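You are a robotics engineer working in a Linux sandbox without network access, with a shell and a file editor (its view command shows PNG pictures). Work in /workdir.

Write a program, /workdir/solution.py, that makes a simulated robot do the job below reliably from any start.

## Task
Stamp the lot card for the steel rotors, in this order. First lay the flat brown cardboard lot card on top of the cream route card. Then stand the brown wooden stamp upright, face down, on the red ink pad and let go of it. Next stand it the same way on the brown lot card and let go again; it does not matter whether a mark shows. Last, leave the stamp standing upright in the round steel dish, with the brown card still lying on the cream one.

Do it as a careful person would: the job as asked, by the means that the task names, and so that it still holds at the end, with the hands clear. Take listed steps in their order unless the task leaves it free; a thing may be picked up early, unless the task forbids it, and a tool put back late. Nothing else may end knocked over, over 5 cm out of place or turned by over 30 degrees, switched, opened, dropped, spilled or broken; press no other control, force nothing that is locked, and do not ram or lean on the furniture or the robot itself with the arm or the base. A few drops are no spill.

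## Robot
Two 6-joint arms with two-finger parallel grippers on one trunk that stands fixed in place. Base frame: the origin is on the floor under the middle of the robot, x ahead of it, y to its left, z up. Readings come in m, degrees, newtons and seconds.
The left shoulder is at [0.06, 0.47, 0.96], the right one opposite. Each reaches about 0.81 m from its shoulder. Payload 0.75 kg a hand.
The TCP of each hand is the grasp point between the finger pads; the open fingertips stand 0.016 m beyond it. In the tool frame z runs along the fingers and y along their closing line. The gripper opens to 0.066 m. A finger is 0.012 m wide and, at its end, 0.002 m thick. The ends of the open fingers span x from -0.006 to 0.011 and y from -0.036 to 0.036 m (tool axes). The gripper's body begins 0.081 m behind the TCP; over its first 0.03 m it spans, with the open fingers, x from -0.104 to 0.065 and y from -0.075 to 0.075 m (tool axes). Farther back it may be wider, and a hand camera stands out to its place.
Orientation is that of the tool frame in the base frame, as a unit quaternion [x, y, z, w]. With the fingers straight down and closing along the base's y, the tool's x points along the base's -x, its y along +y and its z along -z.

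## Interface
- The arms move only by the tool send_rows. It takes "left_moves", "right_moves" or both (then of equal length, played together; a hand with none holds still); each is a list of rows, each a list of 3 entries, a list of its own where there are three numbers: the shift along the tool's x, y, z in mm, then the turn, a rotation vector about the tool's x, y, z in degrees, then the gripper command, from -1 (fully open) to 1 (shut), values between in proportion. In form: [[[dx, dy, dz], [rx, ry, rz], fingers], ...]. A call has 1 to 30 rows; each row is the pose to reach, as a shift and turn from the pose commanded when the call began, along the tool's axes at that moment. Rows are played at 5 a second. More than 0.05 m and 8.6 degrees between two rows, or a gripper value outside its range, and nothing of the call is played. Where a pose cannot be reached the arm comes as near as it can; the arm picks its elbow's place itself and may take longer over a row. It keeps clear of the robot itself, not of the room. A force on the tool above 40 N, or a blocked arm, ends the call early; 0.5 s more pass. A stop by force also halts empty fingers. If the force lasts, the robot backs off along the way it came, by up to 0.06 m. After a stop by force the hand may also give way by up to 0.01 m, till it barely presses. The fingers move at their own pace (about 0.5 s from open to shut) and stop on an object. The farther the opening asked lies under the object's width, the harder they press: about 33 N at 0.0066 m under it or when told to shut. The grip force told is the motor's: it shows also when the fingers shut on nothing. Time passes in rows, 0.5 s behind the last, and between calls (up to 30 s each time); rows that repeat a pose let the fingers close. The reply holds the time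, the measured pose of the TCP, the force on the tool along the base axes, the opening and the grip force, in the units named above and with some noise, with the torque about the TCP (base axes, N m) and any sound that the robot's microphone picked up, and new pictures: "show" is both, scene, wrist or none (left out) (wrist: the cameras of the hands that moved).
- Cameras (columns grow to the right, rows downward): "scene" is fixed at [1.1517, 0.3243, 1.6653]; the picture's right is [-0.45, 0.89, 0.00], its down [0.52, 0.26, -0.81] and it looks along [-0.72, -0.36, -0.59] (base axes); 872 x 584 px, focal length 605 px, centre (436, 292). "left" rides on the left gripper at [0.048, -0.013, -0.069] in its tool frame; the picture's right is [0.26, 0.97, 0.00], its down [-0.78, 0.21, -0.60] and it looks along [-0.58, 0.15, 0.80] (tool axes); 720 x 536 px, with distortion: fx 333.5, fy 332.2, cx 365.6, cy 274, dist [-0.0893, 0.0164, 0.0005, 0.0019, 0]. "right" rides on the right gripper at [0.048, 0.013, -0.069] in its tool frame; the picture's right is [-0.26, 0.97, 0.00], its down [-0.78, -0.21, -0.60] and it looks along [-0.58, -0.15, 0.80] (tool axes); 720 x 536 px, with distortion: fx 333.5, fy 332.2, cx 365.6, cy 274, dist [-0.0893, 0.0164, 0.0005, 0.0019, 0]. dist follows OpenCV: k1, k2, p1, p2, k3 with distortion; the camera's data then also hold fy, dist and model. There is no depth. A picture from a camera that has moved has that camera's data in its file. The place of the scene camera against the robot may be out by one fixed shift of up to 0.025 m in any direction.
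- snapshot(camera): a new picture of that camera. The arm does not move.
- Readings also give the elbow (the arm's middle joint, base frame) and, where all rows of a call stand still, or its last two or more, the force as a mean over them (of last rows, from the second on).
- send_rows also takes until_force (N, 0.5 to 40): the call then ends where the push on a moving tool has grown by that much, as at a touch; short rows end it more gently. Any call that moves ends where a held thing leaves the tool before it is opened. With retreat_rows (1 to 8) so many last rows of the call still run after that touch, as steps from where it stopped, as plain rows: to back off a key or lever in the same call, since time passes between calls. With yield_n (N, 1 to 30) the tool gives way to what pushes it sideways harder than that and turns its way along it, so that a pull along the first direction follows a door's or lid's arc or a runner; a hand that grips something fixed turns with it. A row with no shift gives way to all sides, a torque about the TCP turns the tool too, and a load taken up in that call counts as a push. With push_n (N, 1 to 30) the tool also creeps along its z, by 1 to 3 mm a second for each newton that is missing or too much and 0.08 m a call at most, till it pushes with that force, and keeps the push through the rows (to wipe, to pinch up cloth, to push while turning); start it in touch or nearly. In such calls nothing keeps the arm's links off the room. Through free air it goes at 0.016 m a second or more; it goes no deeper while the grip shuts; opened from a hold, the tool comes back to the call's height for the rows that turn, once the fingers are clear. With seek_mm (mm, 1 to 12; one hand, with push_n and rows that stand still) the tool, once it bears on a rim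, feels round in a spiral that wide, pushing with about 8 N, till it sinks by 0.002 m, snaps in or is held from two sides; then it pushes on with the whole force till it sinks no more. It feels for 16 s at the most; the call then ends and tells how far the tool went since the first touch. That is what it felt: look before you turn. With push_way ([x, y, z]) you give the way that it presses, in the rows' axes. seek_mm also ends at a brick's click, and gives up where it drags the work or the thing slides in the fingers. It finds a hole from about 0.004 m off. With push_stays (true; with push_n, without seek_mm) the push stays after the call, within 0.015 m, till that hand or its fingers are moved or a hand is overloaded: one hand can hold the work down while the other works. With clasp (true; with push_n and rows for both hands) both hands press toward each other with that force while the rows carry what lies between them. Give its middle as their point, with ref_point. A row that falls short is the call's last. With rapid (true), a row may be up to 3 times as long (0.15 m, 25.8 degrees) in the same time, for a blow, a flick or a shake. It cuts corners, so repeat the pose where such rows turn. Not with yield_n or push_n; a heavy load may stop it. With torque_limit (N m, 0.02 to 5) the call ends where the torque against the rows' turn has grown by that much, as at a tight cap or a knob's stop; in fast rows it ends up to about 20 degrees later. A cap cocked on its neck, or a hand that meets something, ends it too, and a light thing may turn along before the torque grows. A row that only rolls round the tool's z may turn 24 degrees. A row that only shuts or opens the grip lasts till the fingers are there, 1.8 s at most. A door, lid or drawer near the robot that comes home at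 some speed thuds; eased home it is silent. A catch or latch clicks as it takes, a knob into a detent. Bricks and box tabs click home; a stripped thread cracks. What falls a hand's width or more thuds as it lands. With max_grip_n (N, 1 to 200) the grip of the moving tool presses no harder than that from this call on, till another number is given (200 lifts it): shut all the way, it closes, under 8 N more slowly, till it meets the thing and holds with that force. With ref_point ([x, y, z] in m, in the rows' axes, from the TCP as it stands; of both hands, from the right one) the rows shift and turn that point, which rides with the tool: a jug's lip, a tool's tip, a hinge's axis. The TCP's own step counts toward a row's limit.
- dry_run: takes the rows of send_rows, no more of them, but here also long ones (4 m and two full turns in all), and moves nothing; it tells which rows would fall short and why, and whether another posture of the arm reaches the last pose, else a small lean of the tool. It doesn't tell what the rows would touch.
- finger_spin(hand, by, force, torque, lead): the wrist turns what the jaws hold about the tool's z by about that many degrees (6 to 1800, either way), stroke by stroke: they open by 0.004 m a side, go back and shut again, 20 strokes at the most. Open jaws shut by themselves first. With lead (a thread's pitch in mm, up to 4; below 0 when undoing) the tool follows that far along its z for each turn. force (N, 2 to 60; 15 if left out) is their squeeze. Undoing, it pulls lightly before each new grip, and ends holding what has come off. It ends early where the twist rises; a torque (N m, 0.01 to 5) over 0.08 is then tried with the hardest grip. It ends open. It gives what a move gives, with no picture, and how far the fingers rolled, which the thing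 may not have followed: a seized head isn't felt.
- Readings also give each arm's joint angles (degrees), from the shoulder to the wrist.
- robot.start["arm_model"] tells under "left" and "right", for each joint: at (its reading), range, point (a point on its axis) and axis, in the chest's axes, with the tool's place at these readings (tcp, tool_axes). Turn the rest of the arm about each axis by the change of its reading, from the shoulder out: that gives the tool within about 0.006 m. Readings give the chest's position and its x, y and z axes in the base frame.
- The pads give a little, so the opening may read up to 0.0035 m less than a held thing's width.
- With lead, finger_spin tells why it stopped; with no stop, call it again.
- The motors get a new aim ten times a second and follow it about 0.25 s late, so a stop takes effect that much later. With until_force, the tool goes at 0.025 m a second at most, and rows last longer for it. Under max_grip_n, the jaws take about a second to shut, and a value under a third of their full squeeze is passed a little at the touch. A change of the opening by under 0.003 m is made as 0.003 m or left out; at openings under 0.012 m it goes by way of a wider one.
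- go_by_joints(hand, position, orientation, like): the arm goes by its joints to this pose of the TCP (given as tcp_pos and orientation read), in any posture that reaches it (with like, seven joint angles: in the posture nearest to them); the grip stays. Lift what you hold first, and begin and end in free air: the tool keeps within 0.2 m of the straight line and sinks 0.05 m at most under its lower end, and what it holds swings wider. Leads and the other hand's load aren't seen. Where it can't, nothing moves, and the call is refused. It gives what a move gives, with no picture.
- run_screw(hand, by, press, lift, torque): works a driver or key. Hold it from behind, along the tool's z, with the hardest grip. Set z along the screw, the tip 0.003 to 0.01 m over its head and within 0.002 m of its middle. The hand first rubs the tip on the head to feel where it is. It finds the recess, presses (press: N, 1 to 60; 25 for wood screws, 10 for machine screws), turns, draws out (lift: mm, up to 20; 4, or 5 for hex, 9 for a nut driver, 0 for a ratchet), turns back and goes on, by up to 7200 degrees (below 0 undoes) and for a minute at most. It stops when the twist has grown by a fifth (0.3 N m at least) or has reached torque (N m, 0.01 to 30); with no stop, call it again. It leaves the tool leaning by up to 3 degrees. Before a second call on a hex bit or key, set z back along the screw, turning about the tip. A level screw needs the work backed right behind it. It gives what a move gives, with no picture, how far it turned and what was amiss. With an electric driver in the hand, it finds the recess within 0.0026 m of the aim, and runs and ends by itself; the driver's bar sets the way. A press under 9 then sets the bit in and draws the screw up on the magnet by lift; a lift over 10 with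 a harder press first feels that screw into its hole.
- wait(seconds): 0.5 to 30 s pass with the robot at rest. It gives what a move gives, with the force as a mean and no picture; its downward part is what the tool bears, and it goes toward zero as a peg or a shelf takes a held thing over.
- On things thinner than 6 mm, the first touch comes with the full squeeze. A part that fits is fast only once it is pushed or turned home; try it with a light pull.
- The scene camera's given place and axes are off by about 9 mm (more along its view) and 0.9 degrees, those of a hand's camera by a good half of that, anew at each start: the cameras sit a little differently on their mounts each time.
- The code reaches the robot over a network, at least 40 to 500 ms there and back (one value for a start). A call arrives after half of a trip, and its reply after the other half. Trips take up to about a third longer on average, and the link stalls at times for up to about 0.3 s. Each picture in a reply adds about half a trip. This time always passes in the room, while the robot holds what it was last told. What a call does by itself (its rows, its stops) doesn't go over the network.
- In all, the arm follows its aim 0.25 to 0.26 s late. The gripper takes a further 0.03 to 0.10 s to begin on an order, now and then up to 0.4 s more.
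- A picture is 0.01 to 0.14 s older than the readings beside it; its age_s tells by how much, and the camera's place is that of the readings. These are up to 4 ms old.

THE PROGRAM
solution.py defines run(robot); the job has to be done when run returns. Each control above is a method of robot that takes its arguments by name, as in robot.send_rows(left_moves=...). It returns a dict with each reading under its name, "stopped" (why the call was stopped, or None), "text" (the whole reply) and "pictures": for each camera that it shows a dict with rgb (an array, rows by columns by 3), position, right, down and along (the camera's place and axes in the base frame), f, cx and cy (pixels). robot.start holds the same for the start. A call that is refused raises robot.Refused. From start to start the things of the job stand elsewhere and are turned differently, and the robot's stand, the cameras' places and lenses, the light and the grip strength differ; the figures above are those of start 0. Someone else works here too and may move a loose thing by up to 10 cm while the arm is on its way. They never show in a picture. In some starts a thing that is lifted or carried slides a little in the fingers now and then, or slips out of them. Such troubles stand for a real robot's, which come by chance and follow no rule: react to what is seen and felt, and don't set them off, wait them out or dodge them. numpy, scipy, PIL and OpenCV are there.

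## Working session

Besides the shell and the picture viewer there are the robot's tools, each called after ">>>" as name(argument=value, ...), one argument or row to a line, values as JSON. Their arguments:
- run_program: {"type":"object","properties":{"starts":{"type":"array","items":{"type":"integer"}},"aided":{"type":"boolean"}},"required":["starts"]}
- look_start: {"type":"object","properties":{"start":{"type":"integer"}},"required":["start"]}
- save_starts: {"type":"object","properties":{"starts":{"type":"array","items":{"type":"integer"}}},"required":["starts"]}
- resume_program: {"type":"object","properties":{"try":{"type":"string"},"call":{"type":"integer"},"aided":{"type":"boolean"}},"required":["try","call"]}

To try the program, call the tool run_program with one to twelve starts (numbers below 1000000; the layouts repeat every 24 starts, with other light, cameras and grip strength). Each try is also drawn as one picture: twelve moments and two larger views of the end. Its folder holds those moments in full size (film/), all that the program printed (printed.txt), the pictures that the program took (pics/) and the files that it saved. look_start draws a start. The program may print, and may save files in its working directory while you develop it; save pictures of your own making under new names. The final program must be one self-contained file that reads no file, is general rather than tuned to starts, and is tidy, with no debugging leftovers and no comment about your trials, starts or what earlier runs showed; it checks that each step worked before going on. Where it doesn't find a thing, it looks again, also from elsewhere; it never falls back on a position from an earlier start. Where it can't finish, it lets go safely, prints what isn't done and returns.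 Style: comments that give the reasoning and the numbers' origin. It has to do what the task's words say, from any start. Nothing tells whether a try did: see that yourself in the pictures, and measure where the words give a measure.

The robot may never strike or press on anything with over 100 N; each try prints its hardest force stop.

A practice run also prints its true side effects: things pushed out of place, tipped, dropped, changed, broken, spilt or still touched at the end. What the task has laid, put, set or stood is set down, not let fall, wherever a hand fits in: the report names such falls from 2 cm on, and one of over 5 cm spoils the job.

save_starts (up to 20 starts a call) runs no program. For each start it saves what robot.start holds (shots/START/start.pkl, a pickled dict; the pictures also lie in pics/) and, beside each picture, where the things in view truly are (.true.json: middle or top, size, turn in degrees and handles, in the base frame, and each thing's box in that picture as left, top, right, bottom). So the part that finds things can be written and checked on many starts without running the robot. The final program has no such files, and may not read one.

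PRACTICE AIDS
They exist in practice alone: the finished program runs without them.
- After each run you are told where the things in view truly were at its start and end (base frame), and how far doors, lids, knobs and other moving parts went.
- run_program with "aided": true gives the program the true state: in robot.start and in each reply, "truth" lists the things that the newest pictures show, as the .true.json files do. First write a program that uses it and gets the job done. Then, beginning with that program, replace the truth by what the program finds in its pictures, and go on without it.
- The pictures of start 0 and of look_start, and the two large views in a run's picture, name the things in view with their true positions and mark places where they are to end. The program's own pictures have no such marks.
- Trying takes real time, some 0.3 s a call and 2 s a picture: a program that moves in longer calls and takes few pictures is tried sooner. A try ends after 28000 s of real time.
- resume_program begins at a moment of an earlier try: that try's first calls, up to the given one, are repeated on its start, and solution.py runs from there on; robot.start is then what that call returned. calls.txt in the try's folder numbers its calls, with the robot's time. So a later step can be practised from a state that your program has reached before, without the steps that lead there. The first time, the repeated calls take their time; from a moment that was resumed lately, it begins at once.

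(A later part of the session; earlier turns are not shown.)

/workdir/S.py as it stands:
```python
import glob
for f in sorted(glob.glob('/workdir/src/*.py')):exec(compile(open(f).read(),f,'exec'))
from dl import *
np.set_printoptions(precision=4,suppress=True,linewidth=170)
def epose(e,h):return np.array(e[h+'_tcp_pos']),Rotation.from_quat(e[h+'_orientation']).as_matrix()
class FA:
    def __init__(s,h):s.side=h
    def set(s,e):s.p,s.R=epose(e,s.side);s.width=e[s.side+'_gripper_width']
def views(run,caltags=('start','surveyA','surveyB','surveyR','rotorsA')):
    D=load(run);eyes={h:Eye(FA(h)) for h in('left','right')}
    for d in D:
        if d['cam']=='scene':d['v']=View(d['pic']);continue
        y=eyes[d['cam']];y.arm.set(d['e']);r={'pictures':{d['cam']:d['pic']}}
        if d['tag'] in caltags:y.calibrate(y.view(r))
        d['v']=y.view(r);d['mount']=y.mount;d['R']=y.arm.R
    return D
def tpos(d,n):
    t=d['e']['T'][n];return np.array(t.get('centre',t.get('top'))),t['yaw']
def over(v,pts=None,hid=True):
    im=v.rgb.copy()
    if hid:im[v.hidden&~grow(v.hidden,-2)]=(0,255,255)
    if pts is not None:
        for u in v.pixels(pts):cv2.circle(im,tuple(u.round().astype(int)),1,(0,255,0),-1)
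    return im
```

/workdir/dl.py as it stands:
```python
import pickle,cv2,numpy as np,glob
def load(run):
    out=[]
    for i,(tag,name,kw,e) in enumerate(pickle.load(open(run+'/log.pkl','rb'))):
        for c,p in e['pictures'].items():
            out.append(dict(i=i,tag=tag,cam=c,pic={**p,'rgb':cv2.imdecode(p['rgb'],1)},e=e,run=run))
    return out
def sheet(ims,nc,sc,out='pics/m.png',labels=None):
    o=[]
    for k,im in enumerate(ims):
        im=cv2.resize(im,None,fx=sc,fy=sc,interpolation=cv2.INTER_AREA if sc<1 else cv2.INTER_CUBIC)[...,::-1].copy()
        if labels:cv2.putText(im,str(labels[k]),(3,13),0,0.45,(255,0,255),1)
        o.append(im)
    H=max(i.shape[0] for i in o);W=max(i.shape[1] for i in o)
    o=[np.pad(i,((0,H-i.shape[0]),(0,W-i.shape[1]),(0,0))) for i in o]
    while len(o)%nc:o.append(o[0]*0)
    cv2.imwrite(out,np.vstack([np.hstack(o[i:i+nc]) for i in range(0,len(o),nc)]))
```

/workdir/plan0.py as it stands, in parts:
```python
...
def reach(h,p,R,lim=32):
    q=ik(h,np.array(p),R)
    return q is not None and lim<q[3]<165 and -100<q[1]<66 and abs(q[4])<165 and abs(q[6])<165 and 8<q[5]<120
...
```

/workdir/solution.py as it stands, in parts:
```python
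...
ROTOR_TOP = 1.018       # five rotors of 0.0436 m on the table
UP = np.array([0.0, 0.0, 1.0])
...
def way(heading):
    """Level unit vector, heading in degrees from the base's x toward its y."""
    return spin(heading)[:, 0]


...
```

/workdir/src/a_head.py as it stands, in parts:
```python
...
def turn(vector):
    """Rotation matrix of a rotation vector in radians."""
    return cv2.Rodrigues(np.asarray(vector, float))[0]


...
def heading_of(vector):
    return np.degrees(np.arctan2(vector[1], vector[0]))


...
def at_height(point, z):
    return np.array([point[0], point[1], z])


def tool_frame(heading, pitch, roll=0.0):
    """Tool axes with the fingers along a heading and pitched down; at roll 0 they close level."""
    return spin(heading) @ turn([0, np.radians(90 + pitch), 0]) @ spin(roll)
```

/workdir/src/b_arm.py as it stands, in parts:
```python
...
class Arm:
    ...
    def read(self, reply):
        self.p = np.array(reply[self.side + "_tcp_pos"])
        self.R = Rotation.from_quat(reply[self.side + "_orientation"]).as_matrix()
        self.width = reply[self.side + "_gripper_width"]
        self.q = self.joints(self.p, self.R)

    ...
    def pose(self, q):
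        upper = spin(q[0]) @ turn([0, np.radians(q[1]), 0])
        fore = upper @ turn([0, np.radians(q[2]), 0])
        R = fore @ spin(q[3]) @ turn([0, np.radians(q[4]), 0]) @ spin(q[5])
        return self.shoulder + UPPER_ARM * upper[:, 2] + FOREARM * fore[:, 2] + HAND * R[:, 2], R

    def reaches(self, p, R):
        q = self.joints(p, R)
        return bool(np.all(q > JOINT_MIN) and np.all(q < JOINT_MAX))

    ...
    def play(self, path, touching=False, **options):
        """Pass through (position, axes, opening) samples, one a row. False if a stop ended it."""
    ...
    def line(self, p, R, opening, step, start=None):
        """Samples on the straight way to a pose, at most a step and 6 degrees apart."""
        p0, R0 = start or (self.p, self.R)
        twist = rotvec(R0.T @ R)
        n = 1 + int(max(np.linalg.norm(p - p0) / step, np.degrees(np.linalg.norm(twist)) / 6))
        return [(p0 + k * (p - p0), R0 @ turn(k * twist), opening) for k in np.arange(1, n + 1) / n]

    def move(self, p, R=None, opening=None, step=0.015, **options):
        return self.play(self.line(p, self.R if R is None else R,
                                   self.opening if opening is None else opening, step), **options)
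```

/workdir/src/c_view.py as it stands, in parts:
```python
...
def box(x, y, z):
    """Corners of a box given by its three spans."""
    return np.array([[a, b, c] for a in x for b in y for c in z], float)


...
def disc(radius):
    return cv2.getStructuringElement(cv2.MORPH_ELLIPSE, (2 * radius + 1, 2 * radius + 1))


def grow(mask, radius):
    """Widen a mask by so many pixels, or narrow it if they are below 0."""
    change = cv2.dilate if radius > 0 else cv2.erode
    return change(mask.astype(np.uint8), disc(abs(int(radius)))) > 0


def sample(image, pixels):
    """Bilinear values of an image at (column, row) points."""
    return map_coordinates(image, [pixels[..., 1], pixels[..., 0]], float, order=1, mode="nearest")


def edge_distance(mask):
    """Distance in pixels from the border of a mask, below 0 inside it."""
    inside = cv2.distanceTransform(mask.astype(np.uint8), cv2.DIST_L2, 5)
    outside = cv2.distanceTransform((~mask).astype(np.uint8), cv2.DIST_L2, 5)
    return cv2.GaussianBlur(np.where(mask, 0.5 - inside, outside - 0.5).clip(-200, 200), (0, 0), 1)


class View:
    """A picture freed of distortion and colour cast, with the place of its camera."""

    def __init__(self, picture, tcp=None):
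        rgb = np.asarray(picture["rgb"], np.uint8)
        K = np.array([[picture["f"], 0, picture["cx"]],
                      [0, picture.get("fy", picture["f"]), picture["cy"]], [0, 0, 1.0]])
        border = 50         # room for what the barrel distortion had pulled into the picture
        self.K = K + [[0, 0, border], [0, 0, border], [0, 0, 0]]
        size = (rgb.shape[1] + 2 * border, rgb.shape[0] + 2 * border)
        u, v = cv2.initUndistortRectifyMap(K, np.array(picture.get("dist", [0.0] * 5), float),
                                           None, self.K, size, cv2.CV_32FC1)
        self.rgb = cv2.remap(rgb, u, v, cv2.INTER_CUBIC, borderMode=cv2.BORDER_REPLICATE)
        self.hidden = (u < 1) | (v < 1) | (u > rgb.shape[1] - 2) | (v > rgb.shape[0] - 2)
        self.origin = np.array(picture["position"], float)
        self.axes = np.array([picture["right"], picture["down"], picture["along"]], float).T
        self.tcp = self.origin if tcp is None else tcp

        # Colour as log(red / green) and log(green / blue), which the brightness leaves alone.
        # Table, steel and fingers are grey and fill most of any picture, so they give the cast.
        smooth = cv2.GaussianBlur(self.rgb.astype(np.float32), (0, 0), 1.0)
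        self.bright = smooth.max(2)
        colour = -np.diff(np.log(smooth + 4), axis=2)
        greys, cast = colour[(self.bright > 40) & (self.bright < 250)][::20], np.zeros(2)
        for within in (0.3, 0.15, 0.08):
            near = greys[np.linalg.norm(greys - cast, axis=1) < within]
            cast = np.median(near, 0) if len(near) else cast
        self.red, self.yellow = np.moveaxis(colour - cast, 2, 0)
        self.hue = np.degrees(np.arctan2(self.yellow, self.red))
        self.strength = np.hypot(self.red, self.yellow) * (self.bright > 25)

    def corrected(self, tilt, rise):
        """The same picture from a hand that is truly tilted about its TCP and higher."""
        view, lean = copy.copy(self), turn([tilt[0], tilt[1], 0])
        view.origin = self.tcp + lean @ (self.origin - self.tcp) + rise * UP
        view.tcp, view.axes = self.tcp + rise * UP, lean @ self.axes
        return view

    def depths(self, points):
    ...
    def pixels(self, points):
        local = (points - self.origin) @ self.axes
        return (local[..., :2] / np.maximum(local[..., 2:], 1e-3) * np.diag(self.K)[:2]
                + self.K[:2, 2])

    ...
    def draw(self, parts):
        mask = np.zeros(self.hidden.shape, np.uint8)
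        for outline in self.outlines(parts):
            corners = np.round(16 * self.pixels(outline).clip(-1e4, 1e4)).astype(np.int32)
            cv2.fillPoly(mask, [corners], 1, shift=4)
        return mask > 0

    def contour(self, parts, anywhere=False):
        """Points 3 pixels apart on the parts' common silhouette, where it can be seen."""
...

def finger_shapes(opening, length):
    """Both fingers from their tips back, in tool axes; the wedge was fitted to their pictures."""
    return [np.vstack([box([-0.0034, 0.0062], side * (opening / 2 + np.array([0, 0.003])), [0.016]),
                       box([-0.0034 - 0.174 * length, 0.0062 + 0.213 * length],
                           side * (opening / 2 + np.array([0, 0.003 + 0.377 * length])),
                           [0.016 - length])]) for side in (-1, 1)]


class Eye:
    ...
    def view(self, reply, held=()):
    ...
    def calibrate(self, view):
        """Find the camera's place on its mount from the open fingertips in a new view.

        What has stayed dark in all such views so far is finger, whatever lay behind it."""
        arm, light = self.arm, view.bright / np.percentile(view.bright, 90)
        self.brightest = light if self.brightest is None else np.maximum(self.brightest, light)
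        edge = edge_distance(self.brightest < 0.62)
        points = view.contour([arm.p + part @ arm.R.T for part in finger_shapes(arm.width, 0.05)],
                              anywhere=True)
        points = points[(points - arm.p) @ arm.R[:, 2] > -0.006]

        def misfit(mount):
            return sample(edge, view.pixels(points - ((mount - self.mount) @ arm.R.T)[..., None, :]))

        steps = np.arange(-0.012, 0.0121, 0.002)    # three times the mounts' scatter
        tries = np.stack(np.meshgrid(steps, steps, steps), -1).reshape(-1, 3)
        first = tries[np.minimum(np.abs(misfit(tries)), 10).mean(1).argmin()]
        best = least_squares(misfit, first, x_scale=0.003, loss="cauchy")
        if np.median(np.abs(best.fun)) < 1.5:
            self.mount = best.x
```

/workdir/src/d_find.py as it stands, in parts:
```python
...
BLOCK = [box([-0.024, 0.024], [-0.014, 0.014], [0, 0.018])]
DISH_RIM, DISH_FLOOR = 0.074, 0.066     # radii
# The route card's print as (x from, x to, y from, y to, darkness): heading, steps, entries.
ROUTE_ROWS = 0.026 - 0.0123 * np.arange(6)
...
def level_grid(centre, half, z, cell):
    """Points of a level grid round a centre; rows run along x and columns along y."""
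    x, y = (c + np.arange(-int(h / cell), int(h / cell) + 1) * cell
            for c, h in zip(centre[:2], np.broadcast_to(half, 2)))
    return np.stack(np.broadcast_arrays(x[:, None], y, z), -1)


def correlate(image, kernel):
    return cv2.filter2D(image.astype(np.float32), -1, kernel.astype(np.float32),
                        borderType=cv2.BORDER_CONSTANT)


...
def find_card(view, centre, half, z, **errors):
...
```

View /workdir/start0/pics/000_scene.png

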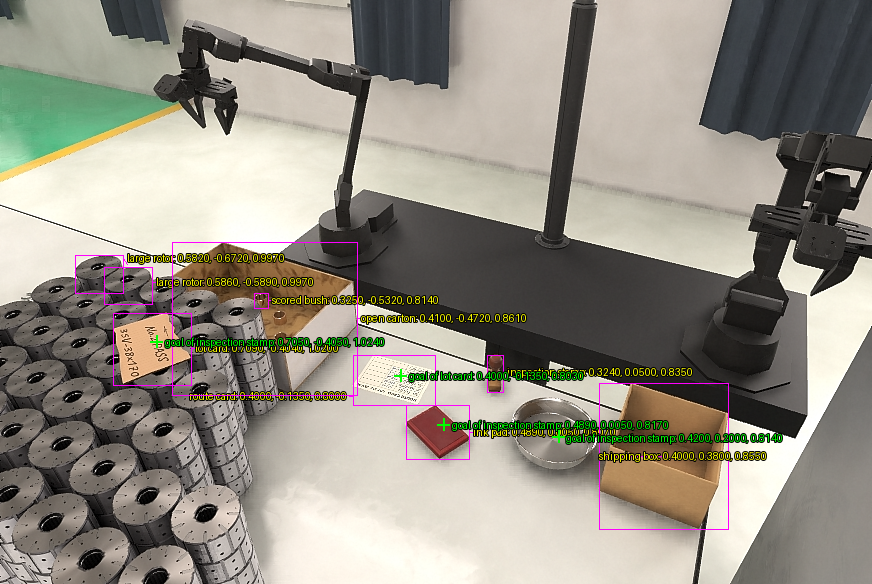

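```bash
cd /workdir && cat e3.py; echo ------; cat e4.py; echo -----; cat e5.py; cat runs/010_start1/printed.txt | cut -c1-200 | head -40
```

```text
def run(robot):
    x=X(robot);h='right'
    c=np.array(x.T['lot card']['centre'])
    try:
        x.move(h,[0.35,c[1],1.2],frame(0,90),tag='a')
        x.move(h,c+[-0.08,0,0.10],frame(0,50),tag='d',g=-0.3)
        x.move(h,c+[-0.0,0,0.06],frame(0,50),tag='d')
        x.move(h,c+[-0.0,0,0.035],frame(0,50),tag='d',step=0.01)
        x.move(h,d=[0,0,-0.02],tag='step',step=0.005,show='wrist')
        R=x.pose(h)[1]
        for k in range(2):
            x.move(h,d=[-0.03,0,0],step=0.004,tag='drag',show='wrist')
            x.card()
        p,R=x.pose(h)
        x.move(h,p+[-0.03,0,0],Rot.from_rotvec([0,0,20],degrees=True).as_matrix()@R,step=0.004,tag='twist',show='wrist')
        x.card()
        R=x.pose(h)[1]
        for k in range(1):
            x.move(h,d=[-0.03,0,0],step=0.004,tag='dragpush',show='wrist',push_n=3,push_way=list(R.T@[0,0,-1]))
            x.card();print(x.last['text'].split('\n')[-1])
        x.move(h,d=[0,0,0.08],tag='up',show='both')
        x.card()
        # the grippers, seen by each other
        x.move(h,[0.40,-0.12,1.22],frame(0,90),tag='pose',g=-1)
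        x.move('left',[0.40,0.16,1.22],frame(-80,45),tag='look',show='both')
        x.move(h,[0.40,-0.12,1.22],frame(0,90,90),tag='pose',g=-1)
        x.snap('left')
        x.move(h,[0.40,-0.12,1.22],frame(0,90,-90),tag='pose',g=-1)
        x.snap('left')
    finally:
        x.save()
------
def u(h): return np.array([np.cos(np.radians(h)),np.sin(np.radians(h)),0])
def run(robot):
    x=X(robot);h='right'
    c=np.array(x.T['lot card']['centre']);route=np.array(x.T['route card']['centre'])
    try:
        x.move('left',[0.3,0.45,1.17],frame(0,90),tag='park')
        x.move(h,[0.35,c[1]-0.1,1.2],frame(0,85),tag='a')
        R=frame(0,50)
        x.move(h,c+[-0.08,0,0.10],R,tag='d',g=-0.3)
        x.move(h,c+[0.005,0,0.06],R,tag='d')
        x.move(h,c+[0.005,0,0.035],R,tag='d',step=0.01)
        x.move(h,d=[0,0,-0.02],tag='step',step=0.005)
        x.move(h,d=[-0.150,-0.055,0],step=0.006,tag='drag',show='wrist');x.card()
        x.move(h,d=[0,0,0.08],tag='up',show='both');x.card()
        t=x.T['lot card'];k=np.array(t['centre']);hd=-29+t['yaw']+90
        edge=k-0.046*u(hd)-0.015*u(hd+90)
        x.move(h,edge-0.05*u(hd)+[0,0,0.09],frame(hd,50),tag='back',g=-1)
        x.move(h,edge-0.07*u(hd)+[0,0,0.07],frame(hd,5,90),tag='turn',show='both')
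        R=frame(hd,2,90)
        x.servo(h,edge-0.06*u(hd)+[0,0,0.004],R,tag='down')
        x.servo(h,edge-0.03*u(hd)+[0,0,0.002],R,tag='near',step=0.008)
        x.snap('right')
        x.move(h,edge+0.003*u(hd)+[0,0,0.002],R,tag='in',step=0.006,show='both');x.card()
        x.move(h,g=1,hold=6,tag='shut',show='both');x.card()
        x.move(h,d=[0,0,0.04],step=0.01,tag='lift',show='both');x.card()
    finally:
        x.save()
-----
def u(h): return np.array([np.cos(np.radians(h)),np.sin(np.radians(h)),0])
def run(robot):
    x=X(robot);h='right'
    x.snap('scene')
    route=np.array(x.T['route card']['centre'])
    try:
        t=x.T['lot card'];k=np.array(t['centre']);hd=-29+t['yaw']+90
        edge=k-0.046*u(hd)-0.015*u(hd+90)
        x.move(h,edge-0.07*u(hd)+[0,0,0.07],frame(hd,5,-90),tag='turn',show='both')
        R=frame(hd,2,-90)
        x.servo(h,edge-0.06*u(hd)+[0,0,0.010],R,tag='down',tol=0.005)
        x.servo(h,edge-0.03*u(hd)+[0,0,0.005],R,tag='near',step=0.008,tol=0.004)
        x.snap('right')
        x.move(h,edge+0.003*u(hd)+[0,0,0.005],R,tag='in',step=0.006,show='both');x.card()
        x.move(h,g=1,hold=6,tag='shut',show='both');x.card()
        x.move(h,d=[0,0,0.04],step=0.01,tag='lift',show='both');x.card()
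        x.move(h,d=[0.0,0.26,0.0],step=0.015,tag='left',show='both');x.card()
        R=frame(35,62,-90)
        tcp=route-0.02*u(35)+[0,0,0.073]
        x.move(h,tcp+[0,0,0.10],R,step=0.015,tag='over',show='both');x.card()
        p0,R0=x.pose(h)
        for hd,pit in [(0,62),(15,62),(35,62),(50,62),(35,50),(35,70)]:
            for back in (0.02,0.04,0.06):
                p=route-back*u(hd)+[0,0,0.025]
                r=robot.dry_run(right_moves=[[list(R0.T@(p-p0)*1000),list(Rot.from_matrix(R0.T@frame(hd,pit,-90)).as_rotvec(degrees=True)),-1]])
                print(hd,pit,back,r['text'])
    finally:
        x.save()
open t 51.3 p [0.3666, 0.0012, 0.8831] F [2.3, 4.1, 6.0] w 0.0166 0.1 q [62.8, 39.0, 0.0, 67.4, -18.8, 64.0, -26.6]  err [-0.1 -0.5 -5.5] [-0.5 -0.   0.2]
   card [0.39, -0.002, 0.838] -69.0 60 [0.741, 0.935]
dn t 52.8 p [0.365, 0.0016, 0.8769] F [-0.7, 0.3, 5.0] w 0.0349 0.0 q [62.8, 39.2, 0.0, 68.1, -18.4, 62.9, -26.4]  err [-1.7 -0.1 -1.7] [-0.1  0.4  0.3]
   card [0.384, -0.003, 0.835] -64.0 52 [0.747, 0.923]
dn t 54.5 p [0.3662, 0.0025, 0.8656] F [3.0, 5.8, 5.8] w 0.0547 0.0 q [62.8, 40.1, 0.0, 69.0, -19.0, 60.9, -25.0]  err [-0.5  0.8  0. ] [ 0.4  0.  -0.3]
   card [0.388, -0.002, 0.826] -58.0 35 [0.761, 0.89]
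dn t 56.3 p [0.3669, 0.0009, 0.8518] F [2.1, 4.7, 6.1] w 0.0659 0.2 q [62.8, 41.0, 0.0, 70.1, -19.8, 59.1, -24.2]  err [ 0.2 -0.8  1.2] [-0.  -0.2 -0.2]
   card [0.393, -0.004, 0.816] -49.0 20 [0.776, 0.856]
dn t 57.8 p [0.3659, 0.0007, 0.8384] F [-5.0, -7.3, 3.1] w 0.0659 0.3 q [62.8, 42.4, 0.0, 70.2, -19.6, 58.4, -24.2]  err [-0.8 -1.  -2.2] [-0.4  0.4 -0.1]
   card [0.395, -0.003, 0.81] -45.0 11 [0.787, 0.832]
back t 59.2 p [0.3584, -0.0019, 0.8313] F [9.0, 16.5, -1.0] w 0.0659 0.0 q [63.4, 42.4, 0.0, 71.4, -19.6, 58.2, -23.4]  err [  2.4  -1.6 -13.1] [-0.9  0.5 -0.2]
   card [0.395, -0.004, 0.802] -45.0 0 [0.8, 0.804]
back t 60.6 p [0.3478, -0.005, 0.8289] F [10.1, 21.9, -4.0] w 0.0659 0.0 q [64.3, 41.6, 0.0, 73.4, -19.8, 58.1, -22.6]  err [-0.7 -2.1 -8.4] [-0.7  0.3  0.4]
   card [0.394, -0.004, 0.802] -45.0 0 [0.8, 0.804]
back t 62.0 p [0.3384, -0.0047, 0.8361] F [10.3, 20.4, -4.8] w 0.0659 0.2 q [65.2, 40.0, 0.0, 74.9, -19.9, 58.1, -21.6]  err [0.5 1.3 1.2] [ 0.4 -0.1  0.1]
   card [0.394, -0.004, 0.802] -45.0 0 [0.8, 0.804]
back t 63.4 p [0.3277, -0.0064, 0.8421] F [10.2, 20.1, -6.0] w 0.0659 0.0 q [66.3, 38.3, 0.0, 76.7, -20.1, 58.2, -20.5]  err [-0.8 -0.7  0. ] [-0.  -0.2  0.2]
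   card [0.394, -0.004, 0.802] -45.0 0 [0.8, 0.804]
back t 64.8 p [0.3184, -0.0077, 0.8485] F [9.3, 19.2, -5.0] w 0.0659 0.1 q [67.2, 36.9, 0.0, 78.1, -20.3, 58.6, -19.5]  err [ 0.6 -0.3  0.4] [ 0.1 -0.1 -0.1]
   card [0.394, -0.004, 0.802] -45.0 0 [0.8, 0.804]
up t 67.0 p [0.3154, -0.0109, 0.9145] F [-0.6, -2.5, -8.3] w 0.0659 0.0 q [67.5, 31.9, 0.0, 73.6, -18.8, 68.5, -22.9]  err [-3.  -3.2 -4. ] [-0.9  0.2 -0.1]
   card [0.394, -0.004, 0.802] -45.0 0 [0.8, 0.804]
over t 68.5 p [0.3923, 0.0027, 0.8754] F [-14.5, -21.8, -1.3] w 0.0429 0.1 q [57.6, 45.1, 0.0, 56.1, -8.2, 70.8, -36.5]  err [-1.7  6.7 23.4] [ 1.7 -1.   0.3]
over t 69.2 p [0.3955, -0.0006, 0.8574] F [1.2, 4.5, 6.3] w 0.0429 0.1 q [57.1, 47.0, 0.0, 56.0, -8.1, 70.2, -36.7]  err [1.5 3.4 5.4] [ 0.7 -0.3  0.1]
over t 70.0 p [0.394, -0.0043, 0.8497] F [3.4, 6.7, 4.0] w 0.0429 0.0 q [57.0, 47.1, 0.0, 57.1, -8.0, 69.7, -36.7]  err [ 0.  -0.3 -2.3] [0.  0.2 0.1]
press t 73.0 p [0.3989, -0.0002, 0.8239] F [-0.6, -1.0, 22.3] w 0.0429 0.5 q [56.9, 49.0, 0.0, 58.8, -8.7, 64.5, -36.2]  err [ 4.9  3.8 21.9] [ 1.3 -1.   0.4]
   card [0.398, 0.001, 0.802] -44.0 0 [0.8, 0.803]
press t 74.4 p [0.4013, 0.0028, 0.8239] F [0.7, 3.5, 35.5] w 0.0429 0.7 q [56.9, 48.9, 0.0, 59.1, -9.0, 62.9, -36.1]  err [ 2.4  3.  15. ] [ 1.1 -0.8  0.2]
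   card [0.401, 0.004, 0.802] -44.0 0 [0.8, 0.803]
drag t 75.8 p [0.4021, 0.0053, 0.8252] F [13.0, 21.9, 4.6] w 0.0426 0.1 q [57.1, 49.1, 0.0, 58.7, -9.3, 62.8, -35.6] stopped in row 4 (right hand): the force on the tool passed its limit at 40 N (the 
   card [0.402, 0.007, 0.802] -45.0 0 [0.8, 0.803]
{'name': 'route card', 'centre': [0.358, 0.026, 0.8], 'size': [0.14, 0.1, 0.0], 'yaw': -84.0, 'tilt': 0, 'foot_top_z': [0.8, 0.8]}
up t 77.8 p [0.3985, 0.0008, 0.8758] F [-2.4, -3.3, -9.0] w 0.0429 0.1 q [57.0, 46.1, 0.0, 54.0, -8.5, 72.4, -37.4]  err [ -3.6  -4.5 -19.4] [-1.8  1.3  0. ]
   card [0.399, 0.005, 0.802] -41.0 0 [0.8, 0.804]
{'name': 'route card', 'centre': [0.354, 0.021, 0.8], 'size': [0.14, 0.1, 0.0], 'yaw': -81.0, 'tilt': 0, 'foot_top_z': [0.8, 0.8]}
```

```bash
cd /workdir && cat > v1.py <<'E'
from S import *
ims=[];lab=[]
for r in ['013_start0','013_start9','013_start23']:
    for d in views('runs/'+r):
        if d['tag'] in('rotorsA','card1','card2'):ims.append(over(d['v']));lab.append(r+d['tag'])
sheet(ims,3,0.6,labels=lab)
E
python v1.py
```

```text
(no output)
```

View /workdir/pics/m.png

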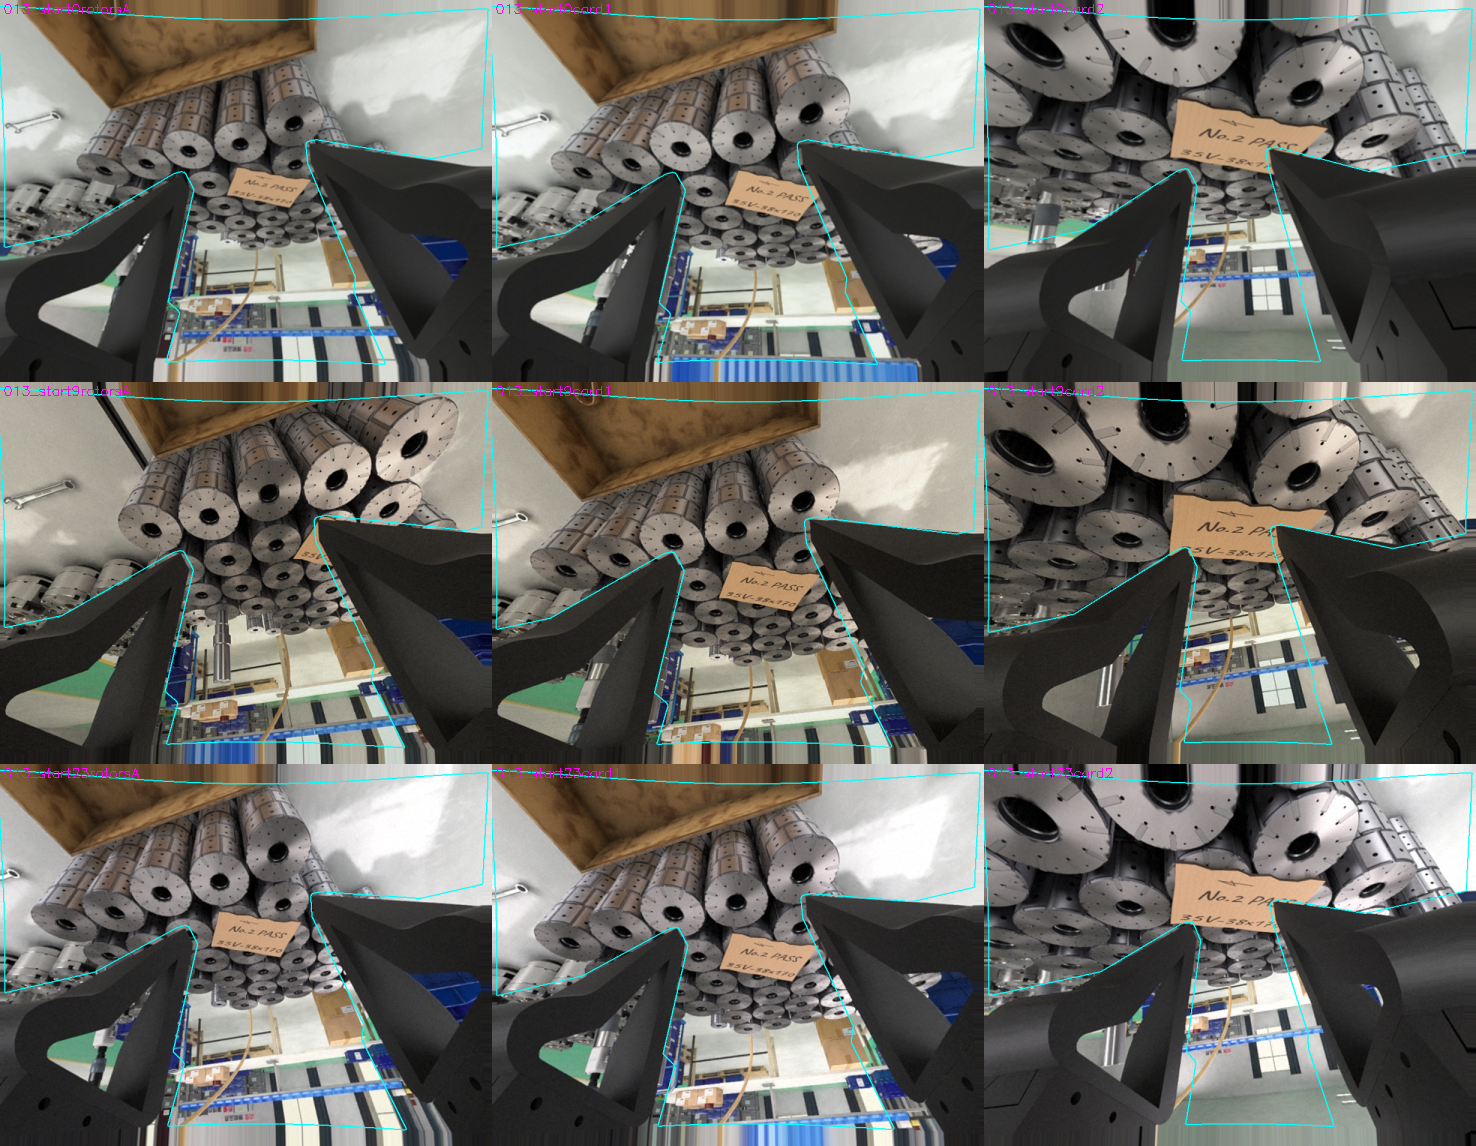

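```bash
cd /workdir && cat >> src/d_find.py <<'E'
def find_rotors(view, centre, half):
    """Middles of the rotor tops: a dark bore with bright steel on every side of it."""
    cell, n = 0.002, 18
    x, y = np.mgrid[-n:n + 1, -n:n + 1] * cell
    grid = level_grid(centre, np.add(half, n * cell), ROTOR_TOP, cell)
    plan, seen = view.plan(np.log(view.bright + 10), grid)

    def mean(patch):
        count = correlate(seen, patch)
        return np.where(count > 0.5 * patch.sum(), correlate(plan * seen, patch) / (count + 1e-6), np.nan)

    radius, sector = np.hypot(x, y), np.floor(np.arctan2(y, x) * 4 / np.pi) % 8
    face = (radius > BORE_RADIUS + 0.005) & (radius < ROTOR_RADIUS - 0.010)
    sides = np.array([mean(face & (sector == k)) for k in range(8)])
    bore = mean(radius < BORE_RADIUS - 0.001)
    # The card or a finger may cover a part of the face.
    contrast = np.where(np.isnan(sides).sum(0) < 4, np.fmin.reduce(sides) - bore, 0)
    contrast = cv2.GaussianBlur(np.nan_to_num(contrast), (0, 0), 1)
    peaks = (contrast > 0.45) & (contrast >= cv2.dilate(contrast, disc(int(0.06 / cell))))
    return grid[peaks]


E
python - <<'E'
s=open('/workdir/src/d_find.py').read()
s=s.replace("DISH_RIM, DISH_FLOOR = 0.074, 0.066     # radii\n","DISH_RIM, DISH_FLOOR, ROTOR_RADIUS, BORE_RADIUS = 0.074, 0.066, 0.0405, 0.012     # radii\n")
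open('/workdir/src/d_find.py','w').write(s)
E
cat > v2.py <<'E'
from S import *
ims=[];lab=[]
for r in sorted(glob.glob('runs/013*')):
    for d in views(r):
        if d['tag'] in('card1',):
            f=find_card(d['v'],np.array([0.68,-0.38]),0.25,ROTOR_TOP);v=f.view
            B=find_rotors(v,f.p+[-0.08,0,0],(0.2,0.3))
            g=level_grid(f.p+[-0.08,0,0],(0.2,0.3),ROTOR_TOP,0.002)
            im=np.stack([v.plan(v.rgb[...,c],g)[0] for c in range(3)],-1).astype(np.uint8)
            for b in B:cv2.circle(im,tuple(((b-g[0,0])[[1,0]]/0.002).round().astype(int)),20,(0,255,0),1)
            ims.append(im[::-1,::-1]);lab.append(r)
            rel=B-f.p;rel=rel[rel[:,0]<-0.09];print(r,(rel[np.argsort(-rel[:,1])][:,:2]*1000).round().astype(int).tolist())
sheet(ims,4,1.2,labels=lab)
E
python v2.py
```

```text
runs/013_start0 [[-134, 60], [-118, -22], [-126, -102], [-120, -180], [-124, -258]]
runs/013_start1 [[-138, 54], [-118, -28], [-122, -110], [-110, -190], [-110, -270]]
runs/013_start16 [[-132, 64], [-120, -18], [-130, -98], [-124, -178], [-132, -258]]
runs/013_start19 [[-136, 56], [-118, -26], [-122, -108], [-112, -188], [-114, -266]]
runs/013_start23 [[-134, 62], [-120, -20], [-128, -102], [-120, -184], [-124, -264]]
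runs/013_start39 [[-134, 60], [-118, -22], [-126, -104], [-124, -184], [-122, -262]]
runs/013_start5 [[-136, 58], [-118, -24], [-124, -106], [-124, -188], [-118, -266]]
runs/013_start9 [[-134, 64], [-120, -20], [-128, -102], [-120, -184], [-126, -266]]
```

View /workdir/pics/m.png

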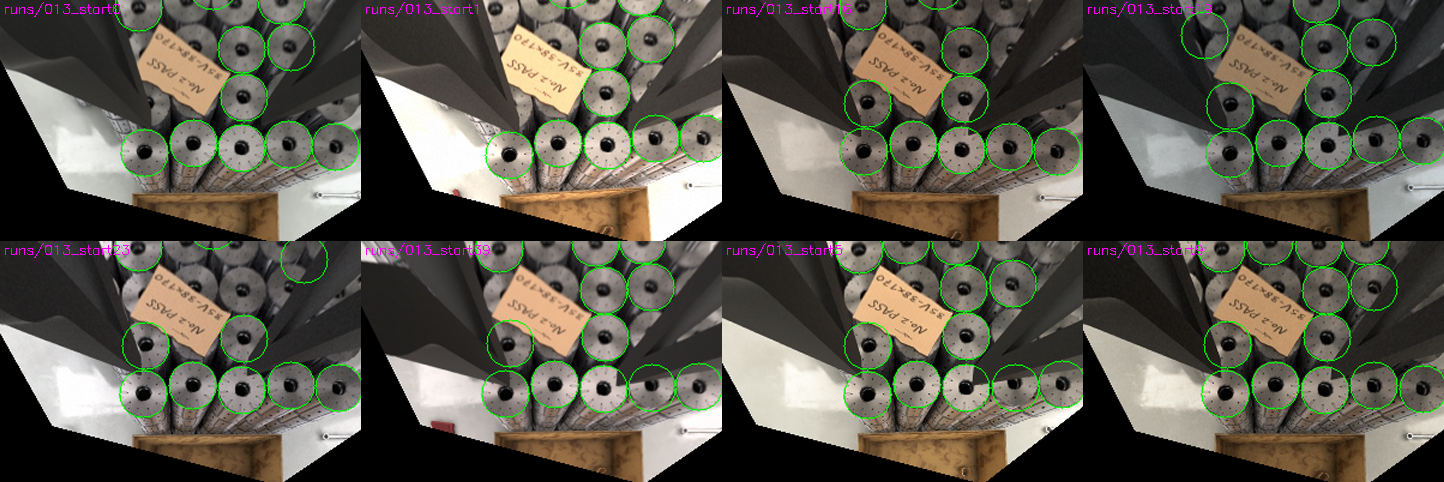

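```bash
cd /workdir && cat ortho.py | head -20; python - <<'E'
import json,glob,numpy as np
for s in range(24):
    T={}
    for f in glob.glob(f'shots/{s}/**/*.true.json',recursive=True):
        d=json.load(open(f));d=d if isinstance(d,list) else d.get('things',d)
        for t in d:T[t['name']]=t
    def g(n):
        t=T.get(n)
        if not t:return '   -   '
        p=t.get('centre',t.get('top'));return '%.3f %6.3f y%4d'%(p[0],p[1],t['yaw'])
    print(s,'|'.join(g(n) for n in['route card','ink pad','inspection stamp','dish','shipping box']))
print(T.keys(),T['shipping box'],T['dish'],T['inspection stamp'])
E
```

```text
import json,pickle,numpy as np,cv2
def truth(s):
    T={}
    for c in ['scene','left','right']:
        for t in json.load(open(f'shots/{s}/pics/000_{c}.true.json'))['things']:
            T.setdefault(t['name'],t)
    return T
def proj(p,P):
    d=P-p['position']
    x=d@p['right'];y=d@p['down'];z=d@p['along']
    x=x/z;y=y/z
    if 'dist' in p:
        k1,k2,p1,p2,k3=p['dist'];r2=x*x+y*y
        g=1+k1*r2+k2*r2*r2+k3*r2**3
        x,y=x*g+2*p1*x*y+p2*(r2+2*x*x),y*g+p1*(r2+2*y*y)+2*p2*x*y
    return np.stack([p['f']*x+p['cx'],p.get('fy',p['f'])*y+p['cy']],-1)
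def ortho(p,c,z,half,res):
    n=int(2*half/res)
    r,k=np.mgrid[0:n,0:n]
    P=np.stack([c[0]+half-r*res,c[1]+half-k*res,np.full(r.shape,z)],-1)
0 0.400 -0.135 y -84|0.489  0.005 y-115|0.324  0.050 y-155|0.420  0.200 y  -1|0.400  0.380 y -90
1 0.350  0.015 y -84|0.481  0.051 y -55|0.336  0.171 y -35|0.446  0.312 y -15|   -   
2 0.350  0.015 y -84|0.462  0.069 y 102|0.349  0.129 y -98|0.352  0.325 y -22|   -   
3 0.350 -0.085 y -84|0.483  0.027 y 133|0.310  0.075 y -64|0.410  0.259 y  -4|0.350  0.430 y -90
4 0.400 -0.135 y -84|0.498 -0.020 y -95|0.340  0.070 y 130|0.444  0.201 y  10|0.400  0.380 y -90
5 0.400 -0.135 y -84|0.427  0.021 y-158|0.309  0.020 y  89|0.501  0.160 y -90|0.400  0.380 y -90
6 0.350 -0.085 y -84|0.492  0.014 y 120|0.300  0.021 y -64|0.411  0.226 y-106|0.350  0.430 y -90
7 0.350 -0.085 y -84|0.497  0.065 y-167|0.339  0.074 y  31|0.386  0.234 y  62|0.350  0.430 y -90
8 0.350  0.015 y -84|0.492  0.106 y -82|0.410  0.132 y-173|0.397  0.300 y-126|   -   
9 0.350  0.015 y -84|0.396  0.140 y -11|0.299  0.136 y 105|0.431  0.309 y  46|   -   
10 0.350 -0.085 y -84|0.495  0.023 y-170|0.352  0.063 y 135|0.415  0.241 y -83|0.350  0.430 y -90
11 0.350 -0.035 y -84|0.417  0.100 y -87|0.300  0.122 y-113|0.391  0.259 y -81|   -   
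12 0.350 -0.135 y -84|0.406  0.006 y  56|0.285  0.040 y   3|0.397  0.188 y-103|0.350  0.380 y -90
13 0.350  0.015 y -84|0.409  0.169 y 179|0.260  0.159 y-129|0.340  0.306 y   1|   -   
14 0.400 -0.185 y -84|0.520  0.060 y -55|0.407 -0.046 y  64|0.357  0.151 y  -2|0.400  0.330 y -90
15 0.350  0.015 y -84|0.490  0.063 y  -7|0.255  0.184 y-110|0.386  0.338 y-177|   -   
16 0.400 -0.185 y -84|0.493 -0.066 y  -9|0.383 -0.023 y  14|0.523  0.125 y -89|0.400  0.330 y -90
17 0.400 -0.135 y -84|0.522 -0.009 y  41|0.336  0.060 y 132|0.363  0.191 y  11|0.400  0.380 y -90
18 0.350 -0.085 y -84|0.477  0.022 y  -5|0.321  0.066 y -91|0.402  0.239 y-161|   -   
19 0.350 -0.185 y -84|0.471 -0.079 y -10|0.355 -0.083 y  34|0.381  0.132 y -36|0.350  0.330 y -90
20 0.350 -0.035 y -84|0.470  0.031 y -60|0.340  0.065 y -27|0.386  0.258 y-178|0.350  0.480 y -90
21 0.350 -0.135 y -84|0.444  0.004 y  43|0.335 -0.023 y -28|0.386  0.174 y-155|0.350  0.380 y -90
22 0.350 -0.085 y -84|0.477  0.031 y  71|0.277  0.104 y 104|0.458  0.241 y 174|0.350  0.430 y -90
23 0.350 -0.135 y -84|0.477 -0.042 y   7|0.281  0.007 y 113|0.472  0.124 y  17|0.350  0.380 y -90
dict_keys(['lot card', 'route card', 'inspection stamp', 'ink pad', 'dish', 'shipping box', 'large rotor', 'bronze bush', 'scored bush', 'right parts cupboard door']) {'name': 'shipping box', 'centre': [0.35, 0.38, 0.855], 'size': [0.16, 0.16, 0.11], 'yaw': -90.0, 'tilt': 0, 'foot_top_z': [0.8, 0.91], 'box': [170, 10, 371, 221]} {'name': 'dish', 'top': [0.472, 0.124, 0.814], 'size': [0.094, 0.094], 'yaw': 17.0} {'name': 'inspection stamp', 'centre': [0.281, 0.007, 0.835], 'size': [0.048, 0.028, 0.07], 'yaw': 113.0, 'tilt': 0, 'foot_top_z': [0.8, 0.87]}
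```

```bash
cd /workdir && python - <<'E'
s=open('src/c_view.py').read()
i=s.index('def finger_shapes')
s=s[:i].rstrip()+'\n\n\n'
s=s.replace('''        self.tcp = self.origin if tcp is None else tcp
''','''        self.tcp, self.lean, self.rise = tcp, np.eye(3), 0.0
''').replace("def __init__(self, picture, tcp=None):","def __init__(self, picture, tcp):")
s=s.replace('''        view, lean = copy.copy(self), turn([tilt[0], tilt[1], 0])
        view.origin = self.tcp + lean @ (self.origin - self.tcp) + rise * UP
        view.tcp, view.axes = self.tcp + rise * UP, lean @ self.axes
        return view
''','''        view = copy.copy(self)
        view.lean, view.rise = turn([tilt[0], tilt[1], 0]), rise
        view.origin = self.tcp + view.lean @ (self.origin - self.tcp) + rise * UP
        view.axes = view.lean @ self.axes
        return view
''')
open('src/c_view.py','w').write(s)
E
cat > src/e_hand.py <<'E'
# ---------------------------------------------------------------------------------- the hands

FINGERTIP = 0.016       # beyond the TCP
# Line of sight from the camera, in tool axes, into the half of the picture that has no fingers.
CLEAR_SIGHT = np.array([-0.25, 0.0, 0.97])
CAMERA = np.array([0.048, 0.0, -0.069])


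def finger_shapes(opening, length):
    """Both fingers from their tips back, in tool axes; the wedge was fitted to their pictures."""
    return [np.vstack([box([-0.0034, 0.0062], side * (opening / 2 + np.array([0, 0.003])), [FINGERTIP]),
                       box([-0.0034 - 0.174 * length, 0.0062 + 0.213 * length],
                           side * (opening / 2 + np.array([0, 0.003 + 0.377 * length])),
                           [FINGERTIP - length])]) for side in (-1, 1)]


class Hand(Arm):
    """An arm with its gripper and camera."""

    def __init__(self, robot, side):
        super().__init__(robot, side)
        self.mount = np.zeros(3)    # true less given place of the camera, in tool axes
        self.brightest = None
        self.held = []              # shape of what the fingers hold, in tool axes

    def look(self):
        return self.view(self.robot.snapshot(camera=self.side))

    def view(self, reply):
        """The view in a reply, with the fingers and what they hold marked as hidden."""
        view = View(reply["pictures"][self.side], self.p)
        view.origin = view.origin + self.R @ self.mount
        knuckles = [box([-0.022, 0.024], side * (self.width / 2 + np.array([0, 0.04])),
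                        [-0.075, -0.04]) for side in (-1, 1)]
        parts = finger_shapes(self.width, 0.075) + knuckles + self.held
        view.hidden = view.hidden | grow(view.draw([self.p + part @ self.R.T for part in parts]), 7)
        return view

    def calibrate(self, view):
        """Find the camera's place on its mount from the open fingertips in a new view.

        What has stayed dark in all such views so far is finger, whatever lay behind it."""
        light = view.bright / np.percentile(view.bright, 90)
        self.brightest = light if self.brightest is None else np.maximum(self.brightest, light)
        edge = edge_distance(self.brightest < 0.62)
        fingers = [self.p + part @ self.R.T for part in finger_shapes(self.width, 0.05)]
        points = view.contour(fingers, anywhere=True)
        points = points[(points - self.p) @ self.R[:, 2] > -0.006]

        def misfit(mount):
            return sample(edge, view.pixels(points - ((mount - self.mount) @ self.R.T)[..., None, :]))

        steps = np.arange(-0.012, 0.0121, 0.002)    # three times the mounts' scatter
        tries = np.stack(np.meshgrid(steps, steps, steps), -1).reshape(-1, 3)
        first = tries[np.minimum(np.abs(misfit(tries)), 10).mean(1).argmin()]
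        best = least_squares(misfit, first, x_scale=0.003, loss="cauchy")
        if np.median(np.abs(best.fun)) < 1.5:
            self.mount = best.x

    def bearing(self, point):
        """The heading from the shoulder to a point, along which the arm reaches farthest."""
        return heading_of(point - self.shoulder)

    def vantage(self, point, distance, pitch, heading, sight=CLEAR_SIGHT):
        """A pose that shows a point from so far, at this pitch or the steepest one in reach."""
        for pitch in np.arange(pitch, 34, -5):
            R = tool_frame(heading, pitch)
            p = point - R @ (CAMERA + distance * sight)
            if self.reaches(p, R):
                break
        return p, R

    def travel(self, p, R, height, opening=None):
        """Go up to a height, across and down to a pose. False if a stop ended it."""
        opening = self.opening if opening is None else opening
        path, start = [], (self.p, self.R)
        for goal in ((at_height(self.p, max(self.p[2], height)), self.R),
                     (at_height(p, max(p[2], height)), R), (p, R)):
            if np.linalg.norm(goal[0] - start[0]) > 0.002 or goal[1] is not start[1]:
                path, start = path + self.line(*goal, opening, 0.02, start), goal
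        return self.play(path)

    def set_fingers(self, opening, rows=5):
        """Open or shut over so many rows and stand till the fingers are there."""
        return self.play([(self.p, self.R, w) for w in np.linspace(self.width, opening, rows + 1)[1:]]
                         + [(self.p, self.R, opening)] * 3)

    def touch_down(self, p, R, doubt):
        """Lower the hand onto something that it should meet at p, give or take the doubt.

        The force readings are mostly friction, so a touch is told by the hand staying behind
        its aim. The arm gives about 1 mm for each newton, so 5 mm are a light touch."""
        if not self.move(p + doubt * UP, R, step=0.008):
            return False
        for z in np.arange(self.p[2] - 0.003, p[2] - doubt - 0.012, -0.003):
            before = self.p[2]
            if not self.play([(at_height(p, z), R, self.opening)], touching=True):
                return False
            if self.p[2] - z > 0.005 and before - self.p[2] < 0.001:
                return True
        return False


E
cat > S.py <<'E'
import glob
for f in sorted(glob.glob('/workdir/src/*.py')):exec(compile(open(f).read(),f,'exec'))
from dl import *
np.set_printoptions(precision=4,suppress=True,linewidth=170)
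def epose(e,h):return np.array(e[h+'_tcp_pos']),Rotation.from_quat(e[h+'_orientation']).as_matrix()
class FR:
    start=pickle.load(open('/workdir/shots/0/start.pkl','rb'))
def views(run,caltags=('start','surveyA','surveyB','surveyR','rotorsA','survey')):
    D=load(run);eyes={h:Hand(FR,h) for h in('left','right')}
    for d in D:
        if d['cam']=='scene':d['v']=View(d['pic'],np.array(d['pic']['position']));continue
        y=eyes[d['cam']];y.read(d['e']);r={'pictures':{d['cam']:d['pic']}}
        if 'mount' in d['e']:y.mount=d['e']['mount'];y.held=d['e']['held']
        elif d['tag'] in caltags:y.calibrate(y.view(r))
        d['v']=y.view(r);d['mount']=y.mount;d['R']=y.R;d['p']=y.p
    return D
def tpos(d,n):
    t=d['e']['T'][n];return np.array(t.get('centre',t.get('top'))),t['yaw']
def over(v,pts=None,hid=True):
    im=v.rgb.copy()
    if hid:im[v.hidden&~grow(v.hidden,-2)]=(0,255,255)
    if pts is not None:
        for u in v.pixels(pts):cv2.circle(im,tuple(u.round().astype(int)),1,(0,255,0),-1)
    return im
E
python - <<'E'
from S import *
h=Hand(FR,'right')
for c in [(0.709,-0.254),(0.659,-0.454),(0.709,-0.454),(0.8,-0.3)]:
    c=np.array([*c,1.021]);b=h.bearing(c)
    p,R=h.vantage(c-0.07*way(b),0.28,65,b);print(c,p-c,np.degrees(np.arcsin(-R[2,2])),h.reaches(p,R))
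    for off in(0.012,0,-0.025):
        print([pit for pit in range(40,70,3) if h.reaches(c+off*way(b)+0.012*UP-0.016*tool_frame(b,pit)[:,2]+0.01*way(b),tool_frame(b,pit))])
print(FR.start['arm_model']['right']['range'])
E
```

```text
[ 0.709 -0.254  1.021] [-0.1666 -0.0554  0.1743] 65.0 True
[40, 43]
[40, 43, 46]
[40, 43, 46, 49, 52]
[ 0.659 -0.454  1.021] [-0.1755 -0.0047  0.1743] 65.0 True
[40, 43, 46, 49, 52, 55, 58, 61, 64]
[40, 43, 46, 49, 52, 55, 58, 61, 64, 67]
[40, 43, 46, 49, 52, 55, 58, 61, 64, 67]
[ 0.709 -0.454  1.021] [-0.1755 -0.0043  0.1743] 65.0 True
[40, 43, 46, 49, 52]
[40, 43, 46, 49, 52, 55]
[40, 43, 46, 49, 52, 55, 58, 61]
[ 0.8   -0.3    1.021] [-0.199  -0.0457  0.1533] 55.000000000000014 True
[]
[]
[]
[[-175.0, 175.0], [-104.0, 70.0], [0.0, 0.0], [2.0, 178.0], [-175.0, 175.0], [-105.0, 126.0], [-175.0, 175.0]]
```

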